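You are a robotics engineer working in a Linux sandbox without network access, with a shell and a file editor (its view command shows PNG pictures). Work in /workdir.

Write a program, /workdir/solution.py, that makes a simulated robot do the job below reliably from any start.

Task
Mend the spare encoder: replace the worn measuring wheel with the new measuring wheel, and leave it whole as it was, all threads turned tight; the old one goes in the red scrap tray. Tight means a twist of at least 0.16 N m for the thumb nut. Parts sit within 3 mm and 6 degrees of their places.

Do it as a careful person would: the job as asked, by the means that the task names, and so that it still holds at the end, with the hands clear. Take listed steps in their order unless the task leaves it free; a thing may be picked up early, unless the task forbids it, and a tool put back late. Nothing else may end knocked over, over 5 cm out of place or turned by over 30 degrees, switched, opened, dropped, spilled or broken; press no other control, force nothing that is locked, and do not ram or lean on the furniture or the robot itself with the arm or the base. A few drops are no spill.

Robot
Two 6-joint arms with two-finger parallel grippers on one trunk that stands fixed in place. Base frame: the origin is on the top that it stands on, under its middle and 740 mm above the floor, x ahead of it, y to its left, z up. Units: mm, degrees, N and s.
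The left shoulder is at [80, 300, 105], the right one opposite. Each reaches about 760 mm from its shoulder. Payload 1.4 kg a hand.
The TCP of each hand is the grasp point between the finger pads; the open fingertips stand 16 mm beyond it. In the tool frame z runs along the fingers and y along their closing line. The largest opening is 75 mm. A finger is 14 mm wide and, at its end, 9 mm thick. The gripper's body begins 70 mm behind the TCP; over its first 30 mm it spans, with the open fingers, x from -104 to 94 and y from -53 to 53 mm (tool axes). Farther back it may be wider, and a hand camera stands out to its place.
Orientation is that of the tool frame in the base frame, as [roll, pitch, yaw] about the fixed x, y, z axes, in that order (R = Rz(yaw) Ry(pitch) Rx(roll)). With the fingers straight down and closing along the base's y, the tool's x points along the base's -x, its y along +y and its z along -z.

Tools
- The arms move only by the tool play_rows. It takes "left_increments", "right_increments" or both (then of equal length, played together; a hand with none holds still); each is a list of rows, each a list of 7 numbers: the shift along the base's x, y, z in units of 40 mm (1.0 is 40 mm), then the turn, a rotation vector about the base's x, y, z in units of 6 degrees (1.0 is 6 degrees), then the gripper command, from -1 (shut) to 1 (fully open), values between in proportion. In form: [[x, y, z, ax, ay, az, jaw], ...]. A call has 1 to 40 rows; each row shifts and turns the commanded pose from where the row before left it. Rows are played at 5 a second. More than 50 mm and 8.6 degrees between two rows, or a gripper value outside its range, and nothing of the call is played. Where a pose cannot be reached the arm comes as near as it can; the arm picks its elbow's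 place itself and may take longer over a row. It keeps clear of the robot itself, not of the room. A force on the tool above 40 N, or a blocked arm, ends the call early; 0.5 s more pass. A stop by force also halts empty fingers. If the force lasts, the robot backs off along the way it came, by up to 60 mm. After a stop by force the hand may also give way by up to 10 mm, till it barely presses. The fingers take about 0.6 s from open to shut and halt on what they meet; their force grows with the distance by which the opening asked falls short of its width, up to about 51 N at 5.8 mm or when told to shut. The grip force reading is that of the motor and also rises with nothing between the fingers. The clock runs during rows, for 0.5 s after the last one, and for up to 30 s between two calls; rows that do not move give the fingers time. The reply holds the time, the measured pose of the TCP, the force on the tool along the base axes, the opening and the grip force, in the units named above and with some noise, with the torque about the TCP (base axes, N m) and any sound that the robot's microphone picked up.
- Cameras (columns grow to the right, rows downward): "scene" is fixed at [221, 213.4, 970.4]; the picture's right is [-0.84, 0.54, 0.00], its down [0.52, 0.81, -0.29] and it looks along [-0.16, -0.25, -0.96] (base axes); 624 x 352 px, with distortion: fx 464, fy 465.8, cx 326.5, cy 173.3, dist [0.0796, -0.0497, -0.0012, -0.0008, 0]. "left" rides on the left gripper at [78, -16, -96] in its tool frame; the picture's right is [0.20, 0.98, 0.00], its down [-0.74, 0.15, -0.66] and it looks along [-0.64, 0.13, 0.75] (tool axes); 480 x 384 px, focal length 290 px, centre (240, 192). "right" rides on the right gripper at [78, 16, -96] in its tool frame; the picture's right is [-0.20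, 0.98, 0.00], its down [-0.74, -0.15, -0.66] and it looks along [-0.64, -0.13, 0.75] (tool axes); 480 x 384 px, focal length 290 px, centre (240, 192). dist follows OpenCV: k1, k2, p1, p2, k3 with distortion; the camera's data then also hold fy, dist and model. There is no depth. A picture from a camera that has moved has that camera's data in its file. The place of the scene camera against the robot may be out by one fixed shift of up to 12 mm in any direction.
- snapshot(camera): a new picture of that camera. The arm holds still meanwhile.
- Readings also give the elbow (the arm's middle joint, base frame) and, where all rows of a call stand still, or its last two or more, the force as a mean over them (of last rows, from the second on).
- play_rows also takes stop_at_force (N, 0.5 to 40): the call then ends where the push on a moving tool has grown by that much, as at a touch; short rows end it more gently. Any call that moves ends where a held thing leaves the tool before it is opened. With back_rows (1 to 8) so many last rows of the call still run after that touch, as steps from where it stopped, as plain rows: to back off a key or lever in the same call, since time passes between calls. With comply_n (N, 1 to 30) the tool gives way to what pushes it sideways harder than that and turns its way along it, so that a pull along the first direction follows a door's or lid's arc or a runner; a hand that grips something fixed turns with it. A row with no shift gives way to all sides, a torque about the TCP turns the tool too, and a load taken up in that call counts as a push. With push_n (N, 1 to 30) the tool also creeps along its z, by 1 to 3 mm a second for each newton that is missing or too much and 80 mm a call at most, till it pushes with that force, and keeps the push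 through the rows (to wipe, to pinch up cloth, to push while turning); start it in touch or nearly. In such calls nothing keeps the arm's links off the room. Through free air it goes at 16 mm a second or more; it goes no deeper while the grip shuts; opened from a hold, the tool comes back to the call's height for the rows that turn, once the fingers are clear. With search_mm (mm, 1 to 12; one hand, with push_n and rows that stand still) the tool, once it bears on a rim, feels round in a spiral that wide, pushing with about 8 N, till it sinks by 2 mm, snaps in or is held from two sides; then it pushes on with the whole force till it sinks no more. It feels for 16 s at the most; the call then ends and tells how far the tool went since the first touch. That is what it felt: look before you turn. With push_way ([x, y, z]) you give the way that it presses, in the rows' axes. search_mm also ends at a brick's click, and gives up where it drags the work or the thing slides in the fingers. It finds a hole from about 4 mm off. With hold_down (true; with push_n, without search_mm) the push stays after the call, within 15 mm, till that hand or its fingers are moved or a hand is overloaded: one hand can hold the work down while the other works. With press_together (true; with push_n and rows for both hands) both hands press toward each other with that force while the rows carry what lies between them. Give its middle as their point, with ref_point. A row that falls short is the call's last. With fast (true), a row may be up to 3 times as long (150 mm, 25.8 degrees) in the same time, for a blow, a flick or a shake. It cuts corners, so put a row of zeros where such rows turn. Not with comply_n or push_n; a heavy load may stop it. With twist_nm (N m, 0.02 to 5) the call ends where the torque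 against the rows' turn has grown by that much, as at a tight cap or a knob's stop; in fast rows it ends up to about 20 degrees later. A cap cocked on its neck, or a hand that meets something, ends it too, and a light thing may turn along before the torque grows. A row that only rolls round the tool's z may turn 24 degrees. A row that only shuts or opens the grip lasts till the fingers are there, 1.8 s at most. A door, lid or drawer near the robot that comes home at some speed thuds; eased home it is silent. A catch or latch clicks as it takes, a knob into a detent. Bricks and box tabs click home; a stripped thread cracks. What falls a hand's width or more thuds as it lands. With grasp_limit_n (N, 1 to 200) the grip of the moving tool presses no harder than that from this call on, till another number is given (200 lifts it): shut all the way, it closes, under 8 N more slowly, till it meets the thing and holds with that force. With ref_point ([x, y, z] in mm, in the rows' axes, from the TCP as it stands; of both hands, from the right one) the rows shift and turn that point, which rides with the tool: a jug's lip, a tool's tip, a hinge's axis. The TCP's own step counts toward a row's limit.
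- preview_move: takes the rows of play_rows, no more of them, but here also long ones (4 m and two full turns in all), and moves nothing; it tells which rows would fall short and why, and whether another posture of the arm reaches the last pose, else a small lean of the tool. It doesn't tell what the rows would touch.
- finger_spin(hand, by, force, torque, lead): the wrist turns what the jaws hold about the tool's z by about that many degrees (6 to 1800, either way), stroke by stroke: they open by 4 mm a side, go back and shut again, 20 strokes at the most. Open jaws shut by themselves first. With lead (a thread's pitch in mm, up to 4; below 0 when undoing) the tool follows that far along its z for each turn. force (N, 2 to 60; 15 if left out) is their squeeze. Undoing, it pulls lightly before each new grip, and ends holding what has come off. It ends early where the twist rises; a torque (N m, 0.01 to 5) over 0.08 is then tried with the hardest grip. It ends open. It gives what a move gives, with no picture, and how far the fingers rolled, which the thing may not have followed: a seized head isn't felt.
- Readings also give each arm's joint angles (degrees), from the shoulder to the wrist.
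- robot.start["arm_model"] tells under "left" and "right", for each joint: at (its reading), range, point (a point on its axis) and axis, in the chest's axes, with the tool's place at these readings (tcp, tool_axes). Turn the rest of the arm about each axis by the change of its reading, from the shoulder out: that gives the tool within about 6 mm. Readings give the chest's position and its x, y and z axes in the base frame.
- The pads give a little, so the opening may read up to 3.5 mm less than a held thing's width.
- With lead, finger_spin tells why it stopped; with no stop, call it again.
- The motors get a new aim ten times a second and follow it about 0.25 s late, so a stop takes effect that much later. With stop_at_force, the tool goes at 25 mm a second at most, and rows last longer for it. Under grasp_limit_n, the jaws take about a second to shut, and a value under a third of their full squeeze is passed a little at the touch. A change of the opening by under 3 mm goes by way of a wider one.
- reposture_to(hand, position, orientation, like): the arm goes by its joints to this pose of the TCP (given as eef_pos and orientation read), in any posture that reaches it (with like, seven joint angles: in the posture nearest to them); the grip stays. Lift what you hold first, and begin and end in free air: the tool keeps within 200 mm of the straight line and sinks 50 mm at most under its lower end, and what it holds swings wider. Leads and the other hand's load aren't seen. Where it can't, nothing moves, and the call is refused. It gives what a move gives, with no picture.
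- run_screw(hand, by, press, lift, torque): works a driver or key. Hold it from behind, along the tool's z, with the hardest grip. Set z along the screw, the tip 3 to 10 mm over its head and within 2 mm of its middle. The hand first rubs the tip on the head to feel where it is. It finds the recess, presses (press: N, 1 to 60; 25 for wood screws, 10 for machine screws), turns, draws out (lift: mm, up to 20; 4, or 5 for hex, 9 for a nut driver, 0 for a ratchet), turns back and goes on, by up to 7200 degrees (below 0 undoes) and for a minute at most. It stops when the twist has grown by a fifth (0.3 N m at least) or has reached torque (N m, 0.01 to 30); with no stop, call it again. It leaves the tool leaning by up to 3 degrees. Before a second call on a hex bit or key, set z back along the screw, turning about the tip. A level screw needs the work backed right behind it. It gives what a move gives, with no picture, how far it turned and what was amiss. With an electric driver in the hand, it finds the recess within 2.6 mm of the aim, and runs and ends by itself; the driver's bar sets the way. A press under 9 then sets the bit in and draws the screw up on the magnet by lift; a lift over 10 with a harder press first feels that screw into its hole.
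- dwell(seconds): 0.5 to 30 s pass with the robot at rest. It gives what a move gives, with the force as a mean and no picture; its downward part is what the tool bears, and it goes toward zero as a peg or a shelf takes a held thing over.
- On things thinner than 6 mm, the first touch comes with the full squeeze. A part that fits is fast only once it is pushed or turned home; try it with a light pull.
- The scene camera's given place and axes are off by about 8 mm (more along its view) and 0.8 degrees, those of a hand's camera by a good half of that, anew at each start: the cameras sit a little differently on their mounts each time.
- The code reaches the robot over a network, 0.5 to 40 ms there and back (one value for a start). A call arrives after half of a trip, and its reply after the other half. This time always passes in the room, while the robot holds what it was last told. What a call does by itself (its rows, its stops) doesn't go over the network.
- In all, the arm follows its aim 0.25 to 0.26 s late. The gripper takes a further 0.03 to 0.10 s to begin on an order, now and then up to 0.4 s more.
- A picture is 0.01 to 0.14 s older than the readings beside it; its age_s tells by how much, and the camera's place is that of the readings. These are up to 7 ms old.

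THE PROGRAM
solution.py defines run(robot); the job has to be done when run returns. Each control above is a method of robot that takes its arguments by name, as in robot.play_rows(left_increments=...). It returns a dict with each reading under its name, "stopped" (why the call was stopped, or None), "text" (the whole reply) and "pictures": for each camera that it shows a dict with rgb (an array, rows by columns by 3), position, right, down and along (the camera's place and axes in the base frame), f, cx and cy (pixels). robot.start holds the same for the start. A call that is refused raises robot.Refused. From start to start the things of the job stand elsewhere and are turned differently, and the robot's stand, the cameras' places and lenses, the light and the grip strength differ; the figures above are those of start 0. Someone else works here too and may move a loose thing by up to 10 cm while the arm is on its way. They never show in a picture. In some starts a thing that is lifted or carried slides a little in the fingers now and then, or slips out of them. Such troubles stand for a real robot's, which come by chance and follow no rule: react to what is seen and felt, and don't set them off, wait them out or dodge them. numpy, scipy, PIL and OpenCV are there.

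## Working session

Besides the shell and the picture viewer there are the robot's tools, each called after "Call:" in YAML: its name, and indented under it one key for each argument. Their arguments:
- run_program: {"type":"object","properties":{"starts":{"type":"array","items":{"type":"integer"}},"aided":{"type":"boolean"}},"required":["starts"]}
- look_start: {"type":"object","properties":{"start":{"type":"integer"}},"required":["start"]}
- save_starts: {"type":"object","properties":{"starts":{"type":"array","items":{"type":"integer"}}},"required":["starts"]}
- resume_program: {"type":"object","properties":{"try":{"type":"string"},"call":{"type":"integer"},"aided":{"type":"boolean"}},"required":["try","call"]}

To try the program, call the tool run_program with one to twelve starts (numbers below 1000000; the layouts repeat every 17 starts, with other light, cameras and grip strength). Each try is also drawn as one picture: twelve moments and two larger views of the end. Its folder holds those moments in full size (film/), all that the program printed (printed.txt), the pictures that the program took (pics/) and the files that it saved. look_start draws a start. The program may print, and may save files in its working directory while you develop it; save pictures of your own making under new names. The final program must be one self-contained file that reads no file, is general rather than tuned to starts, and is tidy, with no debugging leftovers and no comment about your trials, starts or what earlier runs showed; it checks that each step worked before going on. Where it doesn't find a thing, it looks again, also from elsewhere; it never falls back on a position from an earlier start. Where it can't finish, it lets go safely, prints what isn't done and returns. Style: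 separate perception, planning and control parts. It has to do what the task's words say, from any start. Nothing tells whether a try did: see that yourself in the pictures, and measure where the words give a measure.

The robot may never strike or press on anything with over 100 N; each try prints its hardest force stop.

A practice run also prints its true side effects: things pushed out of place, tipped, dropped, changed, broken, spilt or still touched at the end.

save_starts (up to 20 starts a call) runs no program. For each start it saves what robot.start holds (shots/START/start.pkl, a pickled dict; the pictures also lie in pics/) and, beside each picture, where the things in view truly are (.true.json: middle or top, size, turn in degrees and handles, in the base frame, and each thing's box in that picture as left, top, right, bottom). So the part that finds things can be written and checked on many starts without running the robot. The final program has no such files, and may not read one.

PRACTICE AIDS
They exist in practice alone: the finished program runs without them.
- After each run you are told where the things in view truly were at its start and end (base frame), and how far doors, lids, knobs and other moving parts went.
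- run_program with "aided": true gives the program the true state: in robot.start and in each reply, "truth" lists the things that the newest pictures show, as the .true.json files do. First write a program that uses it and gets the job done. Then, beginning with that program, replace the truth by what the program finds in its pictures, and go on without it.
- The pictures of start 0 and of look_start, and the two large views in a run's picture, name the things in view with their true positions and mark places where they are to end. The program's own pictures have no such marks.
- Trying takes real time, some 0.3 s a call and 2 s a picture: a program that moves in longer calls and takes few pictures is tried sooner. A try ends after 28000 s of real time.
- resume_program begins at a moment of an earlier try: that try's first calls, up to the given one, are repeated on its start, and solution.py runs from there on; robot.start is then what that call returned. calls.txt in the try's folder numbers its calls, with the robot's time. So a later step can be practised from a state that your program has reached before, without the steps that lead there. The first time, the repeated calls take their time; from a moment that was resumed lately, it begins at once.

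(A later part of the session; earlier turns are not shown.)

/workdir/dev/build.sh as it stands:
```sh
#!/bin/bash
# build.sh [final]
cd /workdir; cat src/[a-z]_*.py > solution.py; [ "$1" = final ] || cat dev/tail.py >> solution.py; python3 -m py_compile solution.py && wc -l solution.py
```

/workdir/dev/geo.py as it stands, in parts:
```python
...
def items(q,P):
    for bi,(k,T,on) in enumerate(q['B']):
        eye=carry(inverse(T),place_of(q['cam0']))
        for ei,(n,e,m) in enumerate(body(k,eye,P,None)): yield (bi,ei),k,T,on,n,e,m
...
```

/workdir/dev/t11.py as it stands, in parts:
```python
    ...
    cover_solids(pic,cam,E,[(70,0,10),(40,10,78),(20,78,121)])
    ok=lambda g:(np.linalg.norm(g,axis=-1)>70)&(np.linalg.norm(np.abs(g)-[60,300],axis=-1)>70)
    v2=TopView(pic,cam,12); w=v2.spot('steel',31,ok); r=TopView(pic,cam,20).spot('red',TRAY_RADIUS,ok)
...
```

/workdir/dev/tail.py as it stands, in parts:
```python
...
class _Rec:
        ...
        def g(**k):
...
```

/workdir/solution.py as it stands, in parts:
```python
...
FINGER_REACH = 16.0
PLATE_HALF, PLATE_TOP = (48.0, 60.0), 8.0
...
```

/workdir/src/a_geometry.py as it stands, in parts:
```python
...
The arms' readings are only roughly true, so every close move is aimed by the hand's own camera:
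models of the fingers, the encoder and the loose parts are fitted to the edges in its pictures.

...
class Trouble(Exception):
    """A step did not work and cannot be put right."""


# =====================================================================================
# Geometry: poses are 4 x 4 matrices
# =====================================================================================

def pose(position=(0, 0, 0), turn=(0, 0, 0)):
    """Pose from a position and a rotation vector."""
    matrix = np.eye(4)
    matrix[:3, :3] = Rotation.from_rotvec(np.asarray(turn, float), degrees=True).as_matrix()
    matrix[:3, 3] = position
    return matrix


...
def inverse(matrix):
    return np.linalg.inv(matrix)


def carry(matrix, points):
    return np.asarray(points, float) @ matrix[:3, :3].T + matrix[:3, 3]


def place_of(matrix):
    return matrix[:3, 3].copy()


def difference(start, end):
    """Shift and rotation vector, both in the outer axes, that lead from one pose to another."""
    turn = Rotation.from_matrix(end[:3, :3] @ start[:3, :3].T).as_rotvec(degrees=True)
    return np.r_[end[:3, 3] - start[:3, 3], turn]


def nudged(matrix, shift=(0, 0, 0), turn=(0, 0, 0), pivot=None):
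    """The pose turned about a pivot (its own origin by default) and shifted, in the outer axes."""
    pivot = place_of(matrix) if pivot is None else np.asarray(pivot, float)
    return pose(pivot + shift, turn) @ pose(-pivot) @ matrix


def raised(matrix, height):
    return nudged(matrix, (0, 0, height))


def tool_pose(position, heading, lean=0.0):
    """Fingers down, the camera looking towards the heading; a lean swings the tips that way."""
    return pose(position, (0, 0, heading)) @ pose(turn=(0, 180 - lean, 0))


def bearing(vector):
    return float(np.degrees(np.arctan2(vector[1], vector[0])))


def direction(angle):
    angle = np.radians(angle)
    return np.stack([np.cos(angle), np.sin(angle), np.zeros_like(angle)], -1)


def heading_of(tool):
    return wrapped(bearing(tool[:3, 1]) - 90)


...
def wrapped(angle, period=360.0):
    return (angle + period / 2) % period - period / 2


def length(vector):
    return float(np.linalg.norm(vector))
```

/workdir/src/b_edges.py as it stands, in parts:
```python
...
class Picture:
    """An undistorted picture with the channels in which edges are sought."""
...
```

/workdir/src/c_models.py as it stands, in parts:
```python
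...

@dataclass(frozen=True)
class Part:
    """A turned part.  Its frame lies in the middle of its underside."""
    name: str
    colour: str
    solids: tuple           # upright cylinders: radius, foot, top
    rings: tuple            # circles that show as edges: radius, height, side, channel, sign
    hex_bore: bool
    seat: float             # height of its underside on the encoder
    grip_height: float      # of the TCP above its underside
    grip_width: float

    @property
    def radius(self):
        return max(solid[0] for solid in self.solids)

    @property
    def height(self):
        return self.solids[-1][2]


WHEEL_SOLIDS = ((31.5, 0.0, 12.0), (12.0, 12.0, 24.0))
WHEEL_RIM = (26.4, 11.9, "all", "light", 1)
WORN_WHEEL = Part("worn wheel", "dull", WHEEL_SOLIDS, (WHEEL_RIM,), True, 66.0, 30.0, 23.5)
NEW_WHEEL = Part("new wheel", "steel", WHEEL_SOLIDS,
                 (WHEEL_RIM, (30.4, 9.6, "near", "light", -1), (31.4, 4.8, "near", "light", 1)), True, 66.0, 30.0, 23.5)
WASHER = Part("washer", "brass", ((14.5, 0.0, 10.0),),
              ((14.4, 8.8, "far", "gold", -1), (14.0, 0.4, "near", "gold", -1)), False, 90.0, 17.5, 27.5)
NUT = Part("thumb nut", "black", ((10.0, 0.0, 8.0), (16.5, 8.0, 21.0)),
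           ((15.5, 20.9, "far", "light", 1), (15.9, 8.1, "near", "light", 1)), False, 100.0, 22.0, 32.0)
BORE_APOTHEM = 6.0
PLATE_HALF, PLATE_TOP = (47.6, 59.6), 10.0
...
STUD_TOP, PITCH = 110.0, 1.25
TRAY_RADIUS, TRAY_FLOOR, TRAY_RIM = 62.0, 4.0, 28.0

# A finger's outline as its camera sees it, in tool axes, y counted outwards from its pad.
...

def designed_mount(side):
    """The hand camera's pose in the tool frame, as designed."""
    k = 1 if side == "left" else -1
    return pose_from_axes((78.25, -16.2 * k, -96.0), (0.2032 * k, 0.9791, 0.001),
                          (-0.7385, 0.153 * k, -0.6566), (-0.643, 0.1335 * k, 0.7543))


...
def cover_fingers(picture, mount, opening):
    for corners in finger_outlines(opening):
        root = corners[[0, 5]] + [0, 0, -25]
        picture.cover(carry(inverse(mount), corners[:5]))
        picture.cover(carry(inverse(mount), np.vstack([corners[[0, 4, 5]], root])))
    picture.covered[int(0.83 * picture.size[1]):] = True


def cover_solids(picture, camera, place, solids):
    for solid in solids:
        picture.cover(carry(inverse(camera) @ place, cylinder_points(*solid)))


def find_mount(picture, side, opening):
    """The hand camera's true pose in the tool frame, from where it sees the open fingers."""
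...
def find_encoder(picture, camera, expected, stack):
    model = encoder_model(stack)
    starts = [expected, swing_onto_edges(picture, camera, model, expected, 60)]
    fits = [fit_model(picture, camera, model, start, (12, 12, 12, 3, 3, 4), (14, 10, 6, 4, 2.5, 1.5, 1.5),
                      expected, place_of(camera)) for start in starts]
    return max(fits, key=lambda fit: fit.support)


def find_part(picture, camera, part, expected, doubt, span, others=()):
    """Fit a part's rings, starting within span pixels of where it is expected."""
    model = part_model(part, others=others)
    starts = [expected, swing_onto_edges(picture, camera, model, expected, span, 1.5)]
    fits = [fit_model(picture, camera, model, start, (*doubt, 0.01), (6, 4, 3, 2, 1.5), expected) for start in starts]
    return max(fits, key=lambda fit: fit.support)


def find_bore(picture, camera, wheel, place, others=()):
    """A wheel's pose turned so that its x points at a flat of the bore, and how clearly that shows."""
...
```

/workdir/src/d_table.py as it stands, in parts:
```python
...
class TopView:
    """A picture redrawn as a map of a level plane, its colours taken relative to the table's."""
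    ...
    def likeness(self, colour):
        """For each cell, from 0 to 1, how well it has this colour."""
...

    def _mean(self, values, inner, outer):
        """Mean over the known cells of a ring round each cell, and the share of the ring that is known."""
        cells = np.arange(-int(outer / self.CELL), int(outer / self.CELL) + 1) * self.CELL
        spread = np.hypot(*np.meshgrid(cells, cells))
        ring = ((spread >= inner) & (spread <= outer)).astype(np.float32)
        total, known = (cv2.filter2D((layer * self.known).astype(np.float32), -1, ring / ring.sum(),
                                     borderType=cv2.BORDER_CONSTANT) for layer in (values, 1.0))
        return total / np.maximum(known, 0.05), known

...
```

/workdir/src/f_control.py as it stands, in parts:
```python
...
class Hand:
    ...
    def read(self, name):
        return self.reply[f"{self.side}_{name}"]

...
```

View /workdir/dev/v.png

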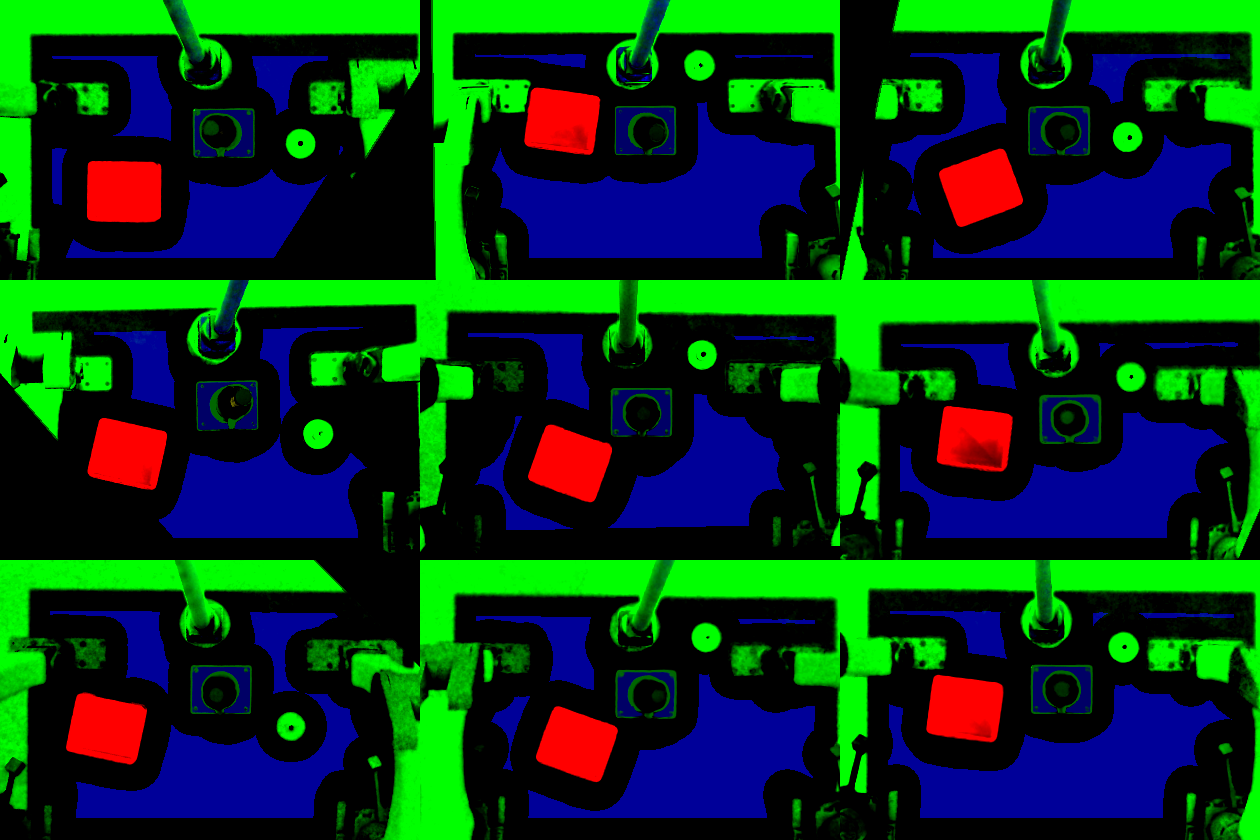

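```bash
cd /workdir && python3 - <<'E'
s=open('src/d_table.py').read()
a=s.index('    def _mean')
s=s[:a]+'''    def _mean(self, values, window):
        """Mean over the known cells of a window round each cell, and the share of it that is known."""
        window = window.astype(np.float32) / window.sum()
        total, known = (cv2.filter2D((layer * self.known).astype(np.float32), -1, window,
                                     borderType=cv2.BORDER_CONSTANT) for layer in (values, 1.0))
        return total / np.maximum(known, 0.05), known

    def _offsets(self, reach):
        cells = np.arange(-int(reach / self.CELL), int(reach / self.CELL) + 1) * self.CELL
        return np.stack(np.meshgrid(cells, cells, indexing="ij"), -1)

    def _patch_score(self, likeness, patch, border):
        inside, seen = self._mean(likeness, patch)
        return (inside - 1.5 * self._mean(likeness, border)[0]) * np.clip(seen / 0.6, 0, 1)

    def _peak(self, score, radius):
        peak = self.GRID[np.unravel_index(score.argmax(), score.shape)]
        top = (score > 0.95 * score.max()) & (np.linalg.norm(self.GRID - peak, axis=-1) < radius)
        return np.r_[self.GRID[top].mean(0), 0.0]

    def spot(self, colour, radius, allowed):
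        """The allowed place that looks most like a round patch of this colour, or None."""
        spread = np.linalg.norm(self._offsets(1.5 * radius + 8), axis=-1)
        border = (spread > 1.25 * radius + 2) & (spread < 1.5 * radius + 8)
        score = self._patch_score(self.likeness(colour), spread < 0.9 * radius, border) * allowed(self.GRID)
        return self._peak(score, radius) if score.max() > 0.35 else None

    def plate(self):
        """Pose of the encoder's blue plate, or None."""
        offsets, blue, scores = self._offsets(100), self.likeness("blue"), {}
        for angle in range(-90, 90, 2):
            beyond = (np.abs(offsets @ pose(turn=(0, 0, angle))[:2, :2]) - PLATE_HALF).max(-1)
            patch = (beyond < 0) & (np.linalg.norm(offsets, axis=-1) > 45)
            scores[angle] = self._patch_score(blue, patch, (beyond > 0) & (beyond < 12))
        angle = max(scores, key=lambda angle: scores[angle].max())
        return pose(self._peak(scores[angle], 10), (0, 0, angle)) if scores[angle].max() > 0.35 else None
'''
open('src/d_table.py','w').write(s)
s=open('dev/t11.py').read()
s=s.replace("(np.linalg.norm(np.abs(g)-[60,300],axis=-1)>70)","(np.hypot(g[...,0]-60,np.maximum(235-np.abs(g[...,1]),0))>36)")
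open('dev/t11.py','w').write(s)
E
python3 dev/t11.py
```

```text
0 [ 5. -4.] 0.0 wheel [0.77 0.77] tray [ 2.   -0.61] 3.03
1 [6. 8.] 0.0 wheel [ 1.56 -1.  ] tray [ 1.26 -2.  ] 3.05
2 [15.  9.] 0.0 wheel [-1. -3.] tray [2.42 1.91] 3.08
3 [1. 0.] 0.0 wheel [ 0. -2.] tray [1.26 0.31] 3.1
4 [9. 1.] 0.0 wheel [ 0. -1.] tray [ 0.95 -1.62] 3.05
5 [  1. -13.] 0.0 wheel [0. 0.] tray [ 3.08 -1.78] 2.99
6 [ 3. 15.] 0.0 wheel [-1. -2.] tray [1.97 1.35] 2.99
7 [-15.   2.] 0.0 wheel [-3.  -1.4] tray [ 4.   -2.76] 3.12
8 [-5.  1.] 0.0 wheel [-1.    0.57] tray [ 2.92 -0.71] 3.13
9 [-10.   4.] 0.0 wheel [-4.  0.] tray [4.56 4.03] 3.13
10 [-2.67  4.67] 0.0 wheel [0.67 1.33] tray [-5.22 -4.59] 3.52
11 [-3. 14.] 0.0 wheel [-1.6 -2. ] tray [0.32 0.81] 3.63
12 [-2.  8.] 0.0 wheel [-1.08 -1.69] tray [1.4  1.58] 3.76
13 [ 4. -8.] 0.0 wheel [0.77 1.23] tray [ 2.07 -2.68] 4.47
14 [ -3. -27.] 0.0 wheel [ 1.   -0.58] tray [-13.58  -0.23] 4.85
15 [-27.  13.] 0.0 wheel [-2.8 -0.8] tray [2.14 0.31] 4.68
16 [18. 10.] 0.0 wheel [ 0.23 -3.77] tray [-0.58 -0.6 ] 4.89
17 [3. 6.] 0.0 wheel [ 1.64 -1.64] tray [-1.32 -2.89] 4.67
18 [ 8. 25.] 0.0 wheel [-2.  -2.6] tray [2.03 2.17] 4.54
19 [ 3. -8.] 0.0 wheel [ 1.   -2.42] tray [ 1.06 -1.88] 4.74
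20 [ 5. -2.] 0.0 wheel [-1.92 -0.8 ] tray [-4.28 -3.36] 4.65
21 [-1. -9.] 0.0 wheel [-0.18 -1.27] tray [-0.72 -1.76] 4.61
22 [12.33 -0.33] 0.0 wheel [-2.73 -2.67] tray [3.57 1.76] 4.25
23 [6. 8.] 0.0 wheel [ 2.  -3.4] tray [-1.7   0.52] 4.2
24 [19. -2.] 0.0 wheel [-0.18 -1.24] tray [-5.35 -1.09] 4.14
25 [ 17. -15.] 0.0 wheel [ 1.   -2.57] tray [0.62 0.78] 3.67
26 [7. 9.] 0.0 wheel [1. 1.] tray [ 0.97 -1.63] 3.66
27 [-13.  10.] 0.0 wheel [ 1. -1.] tray [ 1.36 -1.68] 3.56
28 [12.  5.] 0.0 wheel [-1.31 -0.08] tray [3.94 0.12] 3.58
29 [26.  5.] 0.0 wheel [-1.  0.] tray [ 1.35 -1.53] 3.52
30 [8.25 2.25] 0.0 wheel [ 2.02 -1.18] tray [-0.55 -1.02] 3.48
31 [  3. -27.] 0.0 wheel [-1.32 -0.68] tray [ 1.25 -2.67] 3.51
32 [-3.  3.] 0.0 wheel [-1.  0.] tray [ 0.34 -0.14] 3.57
33 [-1. -7.] 0.0 wheel [-0.24 -1.18] tray [-0.34 -2.57] 3.89
34 [ 0.8 -9.6] 0.0 wheel [ 1.12 -2.09] tray [-1.8 -1.4] 3.92
35 [-3. -8.] 0.0 wheel [-2. -1.] tray [ 3.1  -1.11] 3.58
36 [-13.6  13.2] 0.0 wheel [-0.4 -1.2] tray [1.78 0.62] 3.57
```

```bash
cd /workdir && python3 - <<'E'
s=open('src/c_models.py').read()
s=s.replace('''    grip_height: float      # of the TCP above its underside
    grip_width: float
''','''    grip_height: float      # of the pads' middle above its underside
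    grip_width: float
    grip_lean: float = 0.0  # leaning fingers let the arm reach higher
''')
s=s.replace("(WHEEL_RIM,), True, 66.0, 30.0, 23.5)","(WHEEL_RIM,), True, 66.0, 20.0, 23.5, 8.0)").replace("True, 66.0, 30.0, 23.5)","True, 66.0, 20.0, 23.5, 8.0)")
s=s.replace("False, 90.0, 17.5, 27.5)","False, 90.0, 7.3, 27.5)").replace("False, 100.0, 22.0, 32.0)","False, 100.0, 12.0, 32.0)")
s=s.replace("TRAY_RADIUS, TRAY_FLOOR, TRAY_RIM = 62.0, 4.0, 28.0\n","")
s=s.replace('''WHEEL_SOLIDS =''','''@dataclass(frozen=True)
class Tray:
    name: str = "scrap tray"
    colour: str = "red"
    radius: float = 62.0
    height: float = 28.0
    floor: float = 4.0


TRAY = Tray()
WHEEL_SOLIDS =''',1)
s=s.replace('''

def designed_mount''','''FINGER_REACH, PAD_MIDDLE = 16.0, 10.0


def designed_mount''',1)
open('src/c_models.py','w').write(s)
s=open('src/a_geometry.py').read()
s=s.replace('''    """A step did not work and cannot be put right."""
''','''    """A step did not work and cannot be put right."""


class Retry(Exception):
    """A step did not work, but may when begun anew."""
''')
open('src/a_geometry.py','w').write(s)
E
cat > src/e_planning.py <<'E'
# =====================================================================================
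# Planning: grips, routes and places to lay things down
# =====================================================================================

LOW_TRAVEL = 45.0           # least height of the fingertips or the load on the way
GRIPPER_HALF = (115.0, 53.0)


def grip_pose(part, place, heading):
    """The tool's pose for holding a part whose underside is at this place."""
    pads = np.asarray(place, float) + [0, 0, part.grip_height]
    return tool_pose(pads, heading, part.grip_lean) @ pose((0, 0, -PAD_MIDDLE))


def opening_for(part):
    return part.grip_width + 17


def gap_to_box(point, half_sides):
    return length(np.maximum(np.abs(point[:2]) - half_sides, 0))


class Layout:
    """What is known about where things are."""

    def __init__(self, encoder, room, feet):
        self.encoder, self.room, self.feet = encoder, room, feet
        self.stack = [WORN_WHEEL, WASHER, NUT]
        self.places = {}
        self.shaft_angle = 0.0

    def on_axis(self, height):
        return place_of(self.encoder) + [0, 0, height]

    def from_axis(self, places):
        return np.linalg.norm(np.asarray(places)[..., :2] - self.encoder[:2, 3], axis=-1)

    def off_robot(self, places):
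        """Whether these places are clear of the trunk and of the arms' base plates."""
        clear = np.linalg.norm(places, axis=-1) > 60
        for foot in self.feet:
            clear &= np.hypot(places[..., 0] - foot[0], np.maximum(np.abs(places[..., 1] - foot[1]) - 65, 0)) > 36
        return clear

    def safe_height(self, place, hang):
        """Height at which a TCP with something hanging this far below it passes over a place."""
        top = NUT.seat + NUT.height if NUT in self.stack else STUD_TOP
        return hang + float(np.interp(self.from_axis(place), (70, 140), (top + 10, LOW_TRAVEL)))

    def route(self, foot, start, target, hang):
        """Poses up from the start, round the arm's foot and down to the target."""
        def polar(tool):
            out, heading = place_of(tool) - foot, heading_of(tool)
            lean = difference(pose(), inverse(tool_pose((0, 0, 0), heading)) @ tool)[3:]
            height = max(tool[2, 3], self.safe_height(place_of(tool), hang))
            return np.r_[length(out[:2]), bearing(out), height, wrapped(heading - bearing(out)), lean]

        first, last = polar(start), polar(target)
        count = 2 + int(max(length(place_of(target) - place_of(start)) / 30, abs(last[3] - first[3]) / 20))
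        poses = []
        for radius, swing, height, roll, *lean in np.linspace(first, last, min(count, 30)):
            place = foot + radius * direction(swing)
            place[2] = max(height, self.safe_height(place, hang))
            poses.append(tool_pose(place, swing + roll) @ pose(turn=lean))
        return poses + [target]

    def grip_headings(self, foot, part, place):
        """Headings for holding a part that lies at this place, the roomiest and most natural first."""
        def merit(roll):
            to_tool = inverse(tool_pose(place, natural + roll))
            fingers = np.array([12, opening_for(part) / 2 + 10])
            gaps = [gap_to_box(carry(to_tool, self.on_axis(0)), GRIPPER_HALF) - NUT.radius]
            gaps += [gap_to_box(carry(to_tool, spot), fingers) - thing.radius
                     for thing, spot in self.places.items() if thing not in (part, TRAY)]
            tips = [place + side * fingers[1] * direction(natural + roll + 90) for side in (-1, 1)]
            gaps += [gap_to_box(carry(inverse(self.encoder), tip), PLATE_HALF) for tip in tips]
            return min(*gaps, 20) - 0.05 * abs(roll)

        natural = bearing(place - foot)
        return [natural + roll for roll in sorted(np.arange(-105.0, 106, 15), key=merit, reverse=True)]

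    def parking_place(self, foot):
        """A bare place on the table, in easy reach of an arm and not far from the encoder."""
        cells = TopView.GRID
        reach, from_axis = np.linalg.norm(cells - foot[:2], axis=-1), self.from_axis(cells)
        room = np.min([self.room] + [np.linalg.norm(cells - spot[:2], axis=-1) - 1.4 * thing.radius
                                     for thing, spot in self.places.items()], axis=0)
        usable = (reach > 210) & (reach < 360) & (from_axis > 135) & (room > 35)
        if not usable.any():
            raise Trouble("there is no room to lay a part down")
        merit = np.where(usable, 3 * np.minimum(room, 65) - from_axis - 0.3 * reach, -np.inf)
        return np.r_[cells[np.unravel_index(merit.argmax(), merit.shape)], 0.0]
E
cat > src/f_control.py <<'E'
# =====================================================================================
# Control: one hand, moved in the true frame
# =====================================================================================

FULL_OPENING, SHUT = 75.0, 0.0
ROW_SHIFT, ROW_TURN, MOST_ROWS = 40.0, 6.0, 40
MOST_LEAD = np.array([10, 10, 20, 4, 4, 4])
TOUCH_LEAD = 6.0            # the arm presses with about 1 N for each mm by which the command leads


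def between(start, end, shift_step, turn_step):
    """Evenly spaced poses after start, up to end."""
    change = difference(start, end)
    count = max(1, int(np.ceil(max(length(change[:3]) / shift_step, length(change[3:]) / turn_step))))
    return [nudged(start, change[:3] * k / count, change[3:] * k / count) for k in range(1, count + 1)]


class Hand:
    """An arm with its gripper and camera."""

    def __init__(self, robot, side):
        self.robot, self.side, self.reply = robot, side, robot.start
        self.foot = np.array(robot.start["arm_model"][side]["point"][0], float) * [1, 1, 0]
        self.rest = self.command = self.reading
        self.asked_opening = FULL_OPENING
        self.mount = designed_mount(side)
        self.error, self.error_bearing = np.zeros(6), 0.0       # how far the tool truly lies from its reading
        self.lag = 3.0                                          # how far it trails the command on the way down
        self.load, self.hold = None, None                       # the part held, and its pose in the tool frame

    def read(self, name):
        return self.reply[f"{self.side}_{name}"]

    @property
    def reading(self):
        turn = Rotation.from_euler("xyz", self.read("orientation"), degrees=True).as_rotvec(degrees=True)
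        return pose(self.read("eef_pos"), turn)

    @property
    def opening(self):
        return self.read("grip_width")

    @property
    def tool(self):
        return self._corrected(self.reading, 1)

    @property
    def height(self):
        return self.tool[2, 3]

    @property
    def camera(self):
        return self.tool @ self.mount

    @property
    def aim(self):
        """The commanded pose in the true frame."""
        return self._corrected(self.command, 1)

    @property
    def hang(self):
        """How far the fingertips or their load reach beyond the TCP."""
        return max(FINGER_REACH, self.hold[2, 3] if self.load else 0)

    def _corrected(self, tool, sign):
        """The error added or taken off; its tilt swings round with the arm."""
        swing = pose(turn=(0, 0, bearing(place_of(tool) - self.foot) - self.error_bearing))
        return nudged(tool, sign * self.error[:3], sign * carry(swing, self.error[3:]))

    def learn(self, true_tool):
        self.error = difference(self.reading, true_tool)
        self.error_bearing = bearing(place_of(self.reading) - self.foot)

    def look(self):
        picture = Picture(self.robot.snapshot(camera=self.side)["pictures"][self.side])
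        cover_fingers(picture, self.mount, self.opening)
        return picture

    def _rows(self, steps):
        rows, last = [], self.command
        for target, opening in steps:
            command = self._corrected(target, -1)
            change = difference(last, command) / ([ROW_SHIFT] * 3 + [ROW_TURN] * 3)
            rows.append([*change.round(6).tolist(), float(np.clip(2 * opening / FULL_OPENING - 1, -1, 1))])
            last = command
        return {f"{self.side}_increments": rows}, last

    def play(self, steps, **options):
        """Play (true pose, opening) rows; returns why the call was cut short, or None."""
        for first in range(0, len(steps), MOST_ROWS):
            batch = steps[first:first + MOST_ROWS]
            rows, self.command = self._rows(batch)
            self.asked_opening = batch[-1][1]
            self.reply = self.robot.play_rows(**rows, **options)
            hitch = self.reply["stopped"] or ("out of reach" if "out of reach" in self.reply["text"] else None)
            if hitch:
                self.command = self.reading
            if self.load and self.opening < self.load.grip_width - 8:
                part, self.load = self.load, None
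                raise Retry(f"the {part.name} slipped out of the fingers")
            if hitch:
                return hitch
        return None

    def _steps(self, targets, speed, opening=None):
        steps, last = [], self.aim
        for target in targets:
            steps += between(last, target, speed / 5, 8.0)
            last = target
        return [(step, self.asked_opening if opening is None else opening) for step in steps]

    def reaches(self, *targets):
        """Whether the arm can pass through these poses."""
        rows, _ = self._rows([(target, self.asked_opening) for target in targets])
        return "short" not in self.robot.preview_move(**rows)["text"]

    def move(self, *targets, speed=120.0, **options):
        return self.play(self._steps(targets, speed), **options)

    def grip(self, opening, **options):
        return self.play([(self.aim, opening)] * 2, **options)

    def grasp(self, part, place):
        """Shut on a part that has this pose."""
        self.grip(SHUT)
        if abs(self.opening - part.grip_width) > 4.5:
            self.grip(opening_for(part))
            raise Retry(f"the fingers missed the {part.name}")
        self.load, self.hold = part, inverse(self.tool) @ place
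        self.hold[1, 3] = 0.0

    def release(self):
        self.relax()
        part, self.load = self.load, None
        self.grip(opening_for(part))

    def _steer(self, target, shift, gain):
        """Move the command by a shift and by a share of what the tool misses the target by."""
        lead = difference(target, self.aim) + gain * difference(self.tool, target)
        lead = np.clip(lead, -MOST_LEAD, MOST_LEAD)
        lead[2] = self.aim[2, 3] + shift - target[2, 3]
        return self.move(nudged(target, lead[:3], lead[3:]))

    def settle(self, target, within=0.8, degrees=0.8, tries=5):
        """Lead the command on until friction has let the tool come to the target."""
        for _ in range(tries):
            miss = difference(self.tool, target)
            if length(miss[:2]) < within and abs(miss[2]) < 2 * within and length(miss[3:]) < degrees:
                return
            self._steer(target, 0.8 * miss[2], 0.8)

    def lower(self, line, height, step=4.0, gain=0.7):
        """Go down to a height along the vertical through a pose; tells whether something stopped the tool."""
        moving = False
        while self.height > height + 0.5:
            pressing = self.height - self.aim[2, 3] - self.lag
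            if pressing > TOUCH_LEAD:
                return True
            before, drop = self.height, min(step, self.height - height)
            drop = drop if moving else max(drop, 2.0)
            if self._steer(line, -drop, gain if pressing < 2 else 0):
                return True
            moving = before - self.height > 0.7 * drop
            if moving:
                self.lag = self.height - self.aim[2, 3]
        return False

    def relax(self):
        """Take the command back so far that the tool bears on nothing."""
        surplus = self.height - self.aim[2, 3] - self.lag
        if surplus > 0:
            self.move(raised(self.aim, surplus + 1))

    def rise(self, height, speed=50.0):
        """Go straight up to at least this height; tells whether the tool got there."""
        for _ in range(4):
            if self.height > height:
                break
            self.move(raised(self.aim, height - self.height + 3), speed=speed)
        return self.height > height

    def wiggle(self, shift, roll, tilt):
        """Circle, roll and rock the load while it bears on something, to let it find its way."""
        centre, pivot = self.aim, place_of(self.aim @ self.hold)
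        poses = [nudged(centre, size * shift * direction(60.0 * k),
                        size * tilt * direction(-45.0 * k) + [0, 0, size * roll * np.sin(k * np.pi / 6)], pivot)
                 for k, size in enumerate(np.interp(np.arange(25), (0, 3, 20, 24), (0, 1, 1, 0)))]
        self.play([(step, self.asked_opening) for step in poses])

    def turning(self, angle, rate=8.0):
        """Poses that turn the command about the upright axis of what is held, following the thread."""
        centre = place_of(self.aim) + (place_of(self.tool @ self.hold) - place_of(self.tool) if self.load else 0)
        count = int(np.ceil(abs(angle) / rate))
        return [nudged(self.aim, (0, 0, PITCH * turn / 360), (0, 0, turn), centre)
                for turn in np.linspace(0, angle, count + 1)[1:]]
E
cat > src/z_job.py <<'E'
# =====================================================================================
# The job
# =====================================================================================

TRIES = 5
STROKE = 120.0


class Job:
    def __init__(self, robot):
        self.robot = robot
        self.hands = [Hand(robot, "left"), Hand(robot, "right")]
        self.layout = None

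    # ----- looking

    def scene_view(self, height):
        picture = Picture(self.robot.snapshot(camera="scene")["pictures"]["scene"])
        if self.layout:
            cover_solids(picture, picture.stated_pose, self.layout.encoder, [(40, 10, 78), (20, 78, 121)])
        return TopView(picture, picture.stated_pose, height)

    def survey(self):
        for hand in self.hands:
            fit = find_mount(Picture(self.robot.start["pictures"][hand.side]), hand.side, hand.opening)
            print("mount", fit.share, difference(hand.mount, fit.pose))
            hand.mount = fit.pose
        view = self.scene_view(PLATE_TOP)
        self.layout = Layout(view.plate(), view.room(), [hand.foot for hand in self.hands])
        self.layout.shaft_angle = bearing(self.layout.encoder[:3, 1])
        for thing in (TRAY, NEW_WHEEL):
            self.layout.places[thing] = view.spot(thing.colour, thing.radius, self.layout.off_robot)
        print("encoder", place_of(self.layout.encoder), list(self.layout.places.values()))

    def sight_load(self, hand, picture):
        """Measure how the part sits in the fingers."""
        fit = find_part(picture, hand.mount, hand.load, hand.hold, (3, 1.5, 3, 2, 4), 16)
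        print("held", hand.load.name, round(fit.share, 2), fit.support, difference(pose(turn=(0, 180, 0)), fit.pose)[:3], fit.pose[:2, 2] * 57.3)
        if fit.share > 0.6:
            hand.hold = fit.pose
        if hand.load.hex_bore:
            turned, contrast = find_bore(picture, hand.mount, hand.load, hand.hold)
            print("bore in hand", round(difference(hand.hold, turned)[5], 1), round(contrast, 1))
        cover_solids(picture, hand.mount, hand.hold, hand.load.solids)

    def sight_encoder(self, hand):
        """Correct the hand's pose by a look at the encoder."""
        encoder = self.layout.encoder
        picture = hand.look()
        if hand.load:
            self.sight_load(hand, picture)
        fit = find_encoder(picture, hand.camera, encoder, self.layout.stack)
        hand.learn(encoder @ inverse(fit.pose) @ hand.tool)
        print("fix", hand.error, round(fit.share, 2), fit.support)
        return picture

    def sight_on_table(self, hand, part, expected, span):
        picture = hand.look()
        fit = find_part(picture, hand.camera, part, expected, (10, 10, 4, 1.5, 1.5), span)
        print("table", part.name, place_of(fit.pose), fit.pose[:2, 2] * 57.3, round(fit.share, 2), fit.support)
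        if fit.share < 0.6:
            raise Retry(f"the {part.name} is not where it was")
        return picture, fit.pose

    # ----- moving

    def hand_for(self, place):
        return min(self.hands, key=lambda hand: length(place - hand.foot))

    def route(self, hand, target):
        return self.layout.route(hand.foot, hand.tool, target, hand.hang)

    def go(self, hand, target):
        for other in self.hands:
            if other is not hand and length(place_of(other.reading) - place_of(other.rest)) > 70:
                other.move(*self.route(other, other.rest), speed=200)
        hitch = hand.move(*self.route(hand, target), speed=150)
        if hitch:
            raise Retry(f"the {hand.side} arm was stopped: {hitch}")

    def natural_heading(self, hand):
        return bearing(self.layout.on_axis(0) - hand.foot)

    def visit_encoder(self, hand):
        self.go(hand, tool_pose(self.layout.on_axis(158), self.natural_heading(hand), 10))
        return self.sight_encoder(hand)

    def heading_on_table(self, hand, part, place):
        for heading in self.layout.grip_headings(hand.foot, part, place):
            grip = grip_pose(part, place, heading)
            inwards = -10 * direction(bearing(place - hand.foot))
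            if hand.reaches(*self.route(hand, raised(grip, 50)), grip, nudged(grip, inwards), raised(grip, -6)):
                return heading
        raise Trouble(f"the {part.name} is out of reach")

    # ----- taking and putting

    def take_from_table(self, part):
        place = self.layout.places[part]
        hand = self.hand_for(place)
        heading = self.heading_on_table(hand, part, place)
        hand.asked_opening = opening_for(part)
        self.go(hand, raised(grip_pose(part, place, heading), 50))
        picture, found = self.sight_on_table(hand, part, pose(place), 50)
        if part.hex_bore:
            found, contrast = find_bore(picture, hand.camera, part, found)
            print("bore", round(bearing(found[:3, 0]), 1), round(contrast, 1))
        grip = grip_pose(part, place_of(found), heading)
        hand.lower(grip, grip[2, 3] + 17, step=12)
        picture, found = self.sight_on_table(hand, part, found, 12)
        if part.hex_bore:
            turned, contrast = find_bore(picture, hand.camera, part, found)
            print("bore", round(bearing(turned[:3, 0]), 1), round(contrast, 1))
        grip = grip_pose(part, place_of(found), heading)
        hand.lower(grip, grip[2, 3], step=6)
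        print("miss", difference(hand.tool, grip))
        hand.grasp(part, found)
        hand.rise(grip[2, 3] + 25)
        self.sight_load(hand, hand.look())
        del self.layout.places[part]
        return hand

    def reach_for_seated(self, hand, part, heading):
        hand.asked_opening = opening_for(part)
        self.visit_encoder(hand)
        grip = grip_pose(part, self.layout.on_axis(part.seat), heading)
        hand.move(nudged(grip, (0, 0, self.layout.safe_height(place_of(grip), FINGER_REACH) - grip[2, 3])))
        hand.lower(grip, grip[2, 3] + 18, step=12)
        picture = self.sight_encoder(hand)
        if part.hex_bore:
            seated = raised(self.layout.encoder, part.seat)
            turned, contrast = find_bore(picture, hand.camera, part, seated, [(4, 24, 44)])
            print("shaft", round(bearing(turned[:3, 0]), 1), round(contrast, 1))
        hand.lower(grip, grip[2, 3], step=6)
        print("miss", difference(hand.tool, grip))
        return grip

    def lift_off(self, hand, part):
        self.reach_for_seated(hand, part, self.natural_heading(hand))
        hand.grasp(part, raised(self.layout.encoder, part.seat))
        hand.rise(STUD_TOP + 5 + hand.hang, speed=25)
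        self.layout.stack.remove(part)

    def set_down(self, hand, place, heading):
        part = hand.load
        target = grip_pose(part, place, heading)
        self.go(hand, raised(target, 25))
        touched = hand.lower(target, target[2, 3] - 15, step=5)
        print("set down", touched, place_of(hand.tool @ hand.hold))
        self.layout.places[part] = place_of(hand.tool @ hand.hold) * [1, 1, 0]
        hand.release()
        hand.rise(hand.height + 30)

    def lay_aside(self, hand):
        place = self.layout.parking_place(hand.foot)
        self.set_down(hand, place, self.heading_on_table(hand, hand.load, place))

    def put_in_tray(self, hand):
        part, place = hand.load, self.layout.places[TRAY]
        heading = self.heading_on_table(hand, part, place)
        self.go(hand, raised(grip_pose(part, place, heading), 85))
        picture = hand.look()
        self.sight_load(hand, picture)
        place = TopView(picture, hand.camera, TRAY.height / 2).spot(TRAY.colour, TRAY.radius, self.layout.off_robot)
        print("tray", place)
        self.set_down(hand, place + [0, 0, TRAY.floor], heading)

    def pose_on_axis(self, hand, height, heading):
        """The tool's pose, near this heading, that holds the load upright on the encoder's axis."""
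        angle = heading - heading_of(hand.tool) + bearing((hand.tool @ hand.hold)[:3, 0])
        if hand.load.hex_bore:
            angle += wrapped(self.layout.shaft_angle - angle, 60)
        return pose(self.layout.on_axis(height), (0, 0, angle)) @ inverse(hand.hold)

    def bring_over_stud(self, hand, heading):
        self.go(hand, self.pose_on_axis(hand, STUD_TOP + 14, heading))
        self.sight_encoder(hand)
        heading = heading_of(hand.tool)
        line = self.pose_on_axis(hand, STUD_TOP + 4, heading)
        hand.lower(line, line[2, 3], step=3)
        self.sight_encoder(hand)
        line = self.pose_on_axis(hand, STUD_TOP + 4, heading)
        print("miss", difference(hand.tool, line))
        hand.settle(line, 1.0, 1.2)
        print("miss", difference(hand.tool, line))
        return line

    def slide_on(self, hand):
        part = hand.load
        line = self.bring_over_stud(hand, self.natural_heading(hand))
        for _ in range(6):
            hand.lower(line, part.seat + hand.hang - 6, gain=0.5)
            gap = (hand.tool @ hand.hold)[2, 3] - part.seat
            print("gap", round(gap, 1), difference(hand.tool, line))
            if gap < 2.5:
                break
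            hand.wiggle(3, 5, 1.5)
        hand.release()
        self.layout.stack.append(part)
        hand.rise(self.layout.safe_height(place_of(line), FINGER_REACH))
        picture = self.sight_encoder(hand)
        fit = find_part(picture, hand.camera, part, raised(self.layout.encoder, part.seat), (1, 1, 6, 2, 2), 20, [(4, 0, STUD_TOP - part.seat)])
        print("seated", place_of(fit.pose) - self.layout.on_axis(part.seat), fit.share)

    # ----- the nut

    def regrip(self, hand, target, lead):
        hand.load = None
        hand.play([(hand.aim, opening_for(NUT))] + hand._steps([nudged(target, lead[:3], lead[3:])], 120, opening_for(NUT)))
        miss = difference(hand.tool, target)
        lead += 0.6 * miss
        hand.settle(target, 2.0, 2.5, tries=2)
        hand.grip(SHUT)

    def pull_test(self, hand):
        start, before = hand.aim, hand.height
        hand.move(raised(start, 14), speed=25)
        rise = hand.height - before
        print("rise", round(rise, 1))
        if rise < 4:
            hand.move(start)
        return rise >= 4

    def unscrew(self, hand):
        grip = self.reach_for_seated(hand, NUT, self.natural_heading(hand) - STROKE / 2)
        hand.grip(SHUT)
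        lead = difference(grip, hand.aim)
        for stroke in range(30):
            hand.move(*hand.turning(STROKE))
            if self.pull_test(hand):
                break
            grip = raised(grip, PITCH * STROKE / 360)
            self.regrip(hand, grip, lead)
        hand.load, hand.hold = NUT, inverse(grip_pose(NUT, (0, 0, 0), 0))
        hand.rise(STUD_TOP + 5 + hand.hang)
        self.layout.stack.remove(NUT)

    def screw_on(self, hand):
        first = self.natural_heading(hand) + STROKE / 2
        for attempt in range(4):
            line = self.bring_over_stud(hand, first)
            hand.lower(line, NUT.seat + hand.hang, step=3, gain=0.4)
            print("nut at", place_of(hand.tool @ hand.hold) - self.layout.on_axis(0))
            hand.move(*hand.turning(-STROKE))
            print("nut at", place_of(hand.tool @ hand.hold) - self.layout.on_axis(0))
            hand.relax()
            if not self.pull_test(hand):
                break
        self.layout.stack.append(NUT)
        grip = grip_pose(NUT, self.layout.on_axis(107.0), first)
        lead = np.zeros(6)
        for stroke in range(30):
            self.regrip(hand, grip, lead)
            hitch = hand.move(*hand.turning(-STROKE, 8 if stroke < 15 else 4), twist_nm=0.25)
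            if hitch:
                break
            grip = raised(grip, -PITCH * STROKE / 360)
        print("strokes", stroke, hitch)
        hand.grip(opening_for(NUT))
        hand.rise(150)
        self.sight_encoder(hand)

    def do(self):
        self.survey()
        places = self.layout.places
        fitter, scrapper = self.hand_for(places[NEW_WHEEL]), self.hand_for(places[TRAY])
        self.unscrew(fitter)
        self.lay_aside(fitter)
        self.lift_off(fitter, WASHER)
        self.lay_aside(fitter)
        self.lift_off(scrapper, WORN_WHEEL)
        self.put_in_tray(scrapper)
        self.slide_on(self.take_from_table(NEW_WHEEL))
        self.slide_on(self.take_from_table(WASHER))
        self.screw_on(self.take_from_table(NUT))
        self.go(fitter, fitter.rest)


def run(robot):
    Job(robot).do()
E
dev/build.sh
```

```text
1146 solution.py
```

Call:
run_program:
  starts: [0,3]
  aided: true

```text
start 0: the program crashed; ended at 387 s after 256 calls; force stops 0; side effects: none; picture: runs/013_start0/film.png
truly, at the start (base frame, mm): new measuring wheel middle [151.0, 184.0, 12.0], turned -57.0 degrees; thumb nut middle [130.0, 30.0, 111.0], turned -90.0 degrees; worn measuring wheel middle [130.0, 30.0, 78.0], turned -90.0 degrees; red scrap tray top [245.0, -165.0, 4.0], turned -91.0 degrees; scrap tray middle [245.0, -165.0, 14.0], turned -91.0 degrees
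truly, at the end (base frame, mm): new measuring wheel middle [130.0, 30.0, 78.0], turned -86.0 degrees; clamp washer middle [130.0, 30.0, 95.0], turned -97.0 degrees; thumb nut middle [284.0, 141.0, 11.0], turned -4.0 degrees; worn measuring wheel middle [250.0, -166.0, 16.0], turned -121.0 degrees; red scrap tray top [245.0, -165.0, 4.0], turned -91.0 degrees; scrap tray middle [245.0, -165.0, 14.0], turned -91.0 degrees
nd 28.8 11.1
tray [ 248.5 -166.7    0. ]
set down True [ 249.3 -165.7    0.6]
table new wheel [157.2 178.1  -3.2] [ 0.3 -0.4] 0.98 84
bore 2.9 13.2
table new wheel [156.8 178.   -3.2] [ 0.1 -0.3] 0.92 76
bore 2.9 14.3
miss [-0.5  0.1 -0.4  0.1  0.1  0.2]
held new wheel 0.86 62 [ 2.8  0.2 29.4] [-8.  -0.5]
bore in hand -4.4 12.5
held new wheel 0.92 65 [ 2.7  0.2 29.4] [-7.8 -0.4]
bore in hand -4.9 12.1
fix [ 8.  -2.8 -2.4  1.  -1.2 -0.5] 0.96 91
held new wheel 0.9 64 [ 2.8  0.2 29.4] [-7.9 -0.4]
bore in hand -4.8 11.8
fix [ 8.  -2.7 -2.4  1.  -1.2 -0.5] 0.97 92
miss [-13.4 -28.7   2.   -6.7   2.7  -2. ]
miss [-13.5 -27.9   0.5  -6.4   2.6   0.3]
gap 45.2 [ 3.6  3.7  2.9  1.8 -1.   0.2]
gap 44.7 [1.6 2.2 3.4 2.2 0.1 0.9]
gap 44.8 [0.9 1.9 3.3 1.9 0.3 1. ]
gap 14.3 [-1.3 -0.7 33.7  0.7  0.3 -0.4]
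gap 0.5 [-0.5 -0.4 47.5  1.   0.5  0.1]
fix [ 6.  -3.5 -3.1  0.7 -1.1 -0.6] 0.96 115
seated [ 0.1 -0.1 -0.2] 0.9390243902439024
table washer [269.8  29.6  -3.9] [-0.  -0.1] 0.88 42
table washer [268.8  29.   -2.1] [ 0.1 -0.2] 0.9 43
miss [-0.5 -0.1  0.1  0.2 -0.   0.2]
held washer 0.97 29 [ 1.2 -0.  14.8] [-3.5  0.2]
held washer 0.87 26 [ 1.1 -0.2 14.3] [ 0.2 -0.6]
fix [ 7.9 -5.3 -3.7  0.7 -1.  -0.2] 0.96 89
held washer 0.87 26 [ 0.5  0.  15. ] [ 1.3 -1.2]
fix [ 7.8 -5.2 -3.7  0.6 -1.1 -0.2] 0.97 90
miss [-12.7   8.8   3.9   5.1   4.9   0.2]
miss [ 1.7 -0.2 -0.7 -0.2 -0.4  0.1]
gap 20.6 [ 0.3  2.   3.4  1.1  0.1 -0.2]
gap 0.9 [-0.9  0.5 23.1  0.6  0.5 -0.2]
fix [ 5.9 -5.6 -3.8  0.5 -1.  -0.6] 0.97 125
seated [-0.3 -0.3 -1. ] 0.875
table thumb nut [282.1 129.5   4.4] [0.1 0.1] 0.12 4
real time 490
Traceback (most recent call last):
  File "solution.py", line 1144, in run
    try: _job(rec)
         ~~~~^^^^^
  File "solution.py", line 1108, in run
    Job(robot).do()
    ~~~~~~~~~~~~~^^
  File "solution.py", line 1103, in do
    self.screw_on(self.take_from_table(NUT))
                  ~~~~~~~~~~~~~~~~~~~~^^^^^
  File "solution.py", line 932, in take_from_table
    picture, found = self.sight_on_table(hand, part, pose(place), 50)
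                     ~~~~~~~~~~~~~~~~~~~^^^^^^^^^^^^^^^^^^^^^^^^^^^^^
  File "solution.py", line 890, in sight_on_table
    raise Retry(f"the {part.name} is not where it was")
<run_path>.Retry: the thumb nut is not where it was

start 3: the program crashed; ended at 350 s after 193 calls; force stops 0; side effects: wheel new is still touched; picture: runs/013_start3/film.png
truly, at the start (base frame, mm): new measuring wheel middle [-1.0, 140.0, 12.0], turned -55.0 degrees; thumb nut middle [130.0, 30.0, 111.0], turned -90.0 degrees; worn measuring wheel middle [130.0, 30.0, 78.0], turned -90.0 degrees; red scrap tray top [108.0, -138.0, 4.0], turned -98.0 degrees; scrap tray middle [108.0, -138.0, 14.0], turned -98.0 degrees
truly, at the end (base frame, mm): new measuring wheel middle [17.0, 111.0, 64.0], turned -60.0 degrees; clamp washer middle [257.0, 76.0, 5.0], turned -72.0 degrees; thumb nut middle [204.0, 150.0, 11.0], turned -5.0 degrees; worn measuring wheel middle [119.0, -141.0, 16.0], turned -110.0 degrees; red scrap tray top [108.0, -138.0, 4.0], turned -98.0 degrees; scrap tray middle [108.0, -138.0, 14.0], turned -98.0 degrees
mount 1.0 [ 2.   1.4 -2.5 -0.   0.2  0.1]
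mount 1.0 [-9.  -2.9  4.  -0.2  0.1  0.1]
encoder [131.  30.   0.] [array([ 110.7, -136.7,    0. ]), array([ -0.2, 138.6,   0. ])]
fix [ 4.1  2.1 -3.7  1.6 -0.7 -1.3] 0.93 100
fix [ 3.7  1.  -3.8  1.4 -0.6 -1.8] 0.83 100
miss [ 0.4  0.5  0.3 -0.   0.   0.3]
rise 0.7
rise 0.7
rise 0.7
rise 0.5
rise 0.5
rise 0.3
rise 0.6
rise 0.7
rise 0.5
rise 0.6
rise 0.6
rise 0.4
rise 0.4
rise 0.1
rise 0.5
rise 0.7
rise 0.4
rise 0.6
rise 8.7
set down True [206.6 147.7  -3.3]
fix [ 4.5  2.2 -3.9  1.5 -0.8 -1.2] 0.95 91
fix [ 4.5  1.8 -3.8  1.2 -0.6 -1.6] 0.91 113
miss [-0.9  0.6 -0.4  0.3  0.  -0.1]
set down True [257.8  75.4  -2.1]
fix [ 8.9 -2.9 -5.1 -2.4 -1.6  2.4] 0.99 87
fix [ 9.7 -3.4 -5.4 -2.5 -2.   2.4] 0.99 95
shaft -30.6 5.2
miss [ 0.4 -0.  -0.5 -0.   0.2 -0.1]
held worn wheel 1.0 34 [ 2.5 -0.  29.7] [-8.2  0.2]
bore in hand -28.4 10.1
tray [ 118.3 -139.6    0. ]
set down True [ 119.5 -138.8    1.7]
table new wheel [ -3.2 138.2   0.6] [-0.1  0.4] 0.93 80
bore 3.9 7.9
table new wheel [ -3.5 138.    0.3] [-0.2  0.7] 0.9 75
bore 5.8 6.9
miss [-0.6  0.5  0.5  0.2 -0.1 -0.2]
held new wheel 0.94 67 [ 1.5  0.1 29.1] [-7.1 -0.2]
bore in hand 14.8 3.5
real time 411
Traceback (most recent call last):
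  File "solution.py", line 1144, in run
    try: _job(rec)
         ~~~~^^^^^
  File "solution.py", line 1108, in run
    Job(robot).do()
    ~~~~~~~~~~~~~^^
  File "solution.py", line 1101, in do
    self.slide_on(self.take_from_table(NEW_WHEEL))
    ~~~~~~~~~~~~~^^^^^^^^^^^^^^^^^^^^^^^^^^^^^^^^^
  File "solution.py", line 1018, in slide_on
    line = self.bring_over_stud(hand, self.natural_heading(hand))
  File "solution.py", line 1004, in bring_over_stud
    self.go(hand, self.pose_on_axis(hand, STUD_TOP + 14, heading))
    ~~~~~~~^^^^^^^^^^^^^^^^^^^^^^^^^^^^^^^^^^^^^^^^^^^^^^^^^^^^^^^
  File "solution.py", line 907, in go
    raise Retry(f"the {hand.side} arm was stopped: {hitch}")
<run_path>.Retry: the left arm was stopped: out of reach
```

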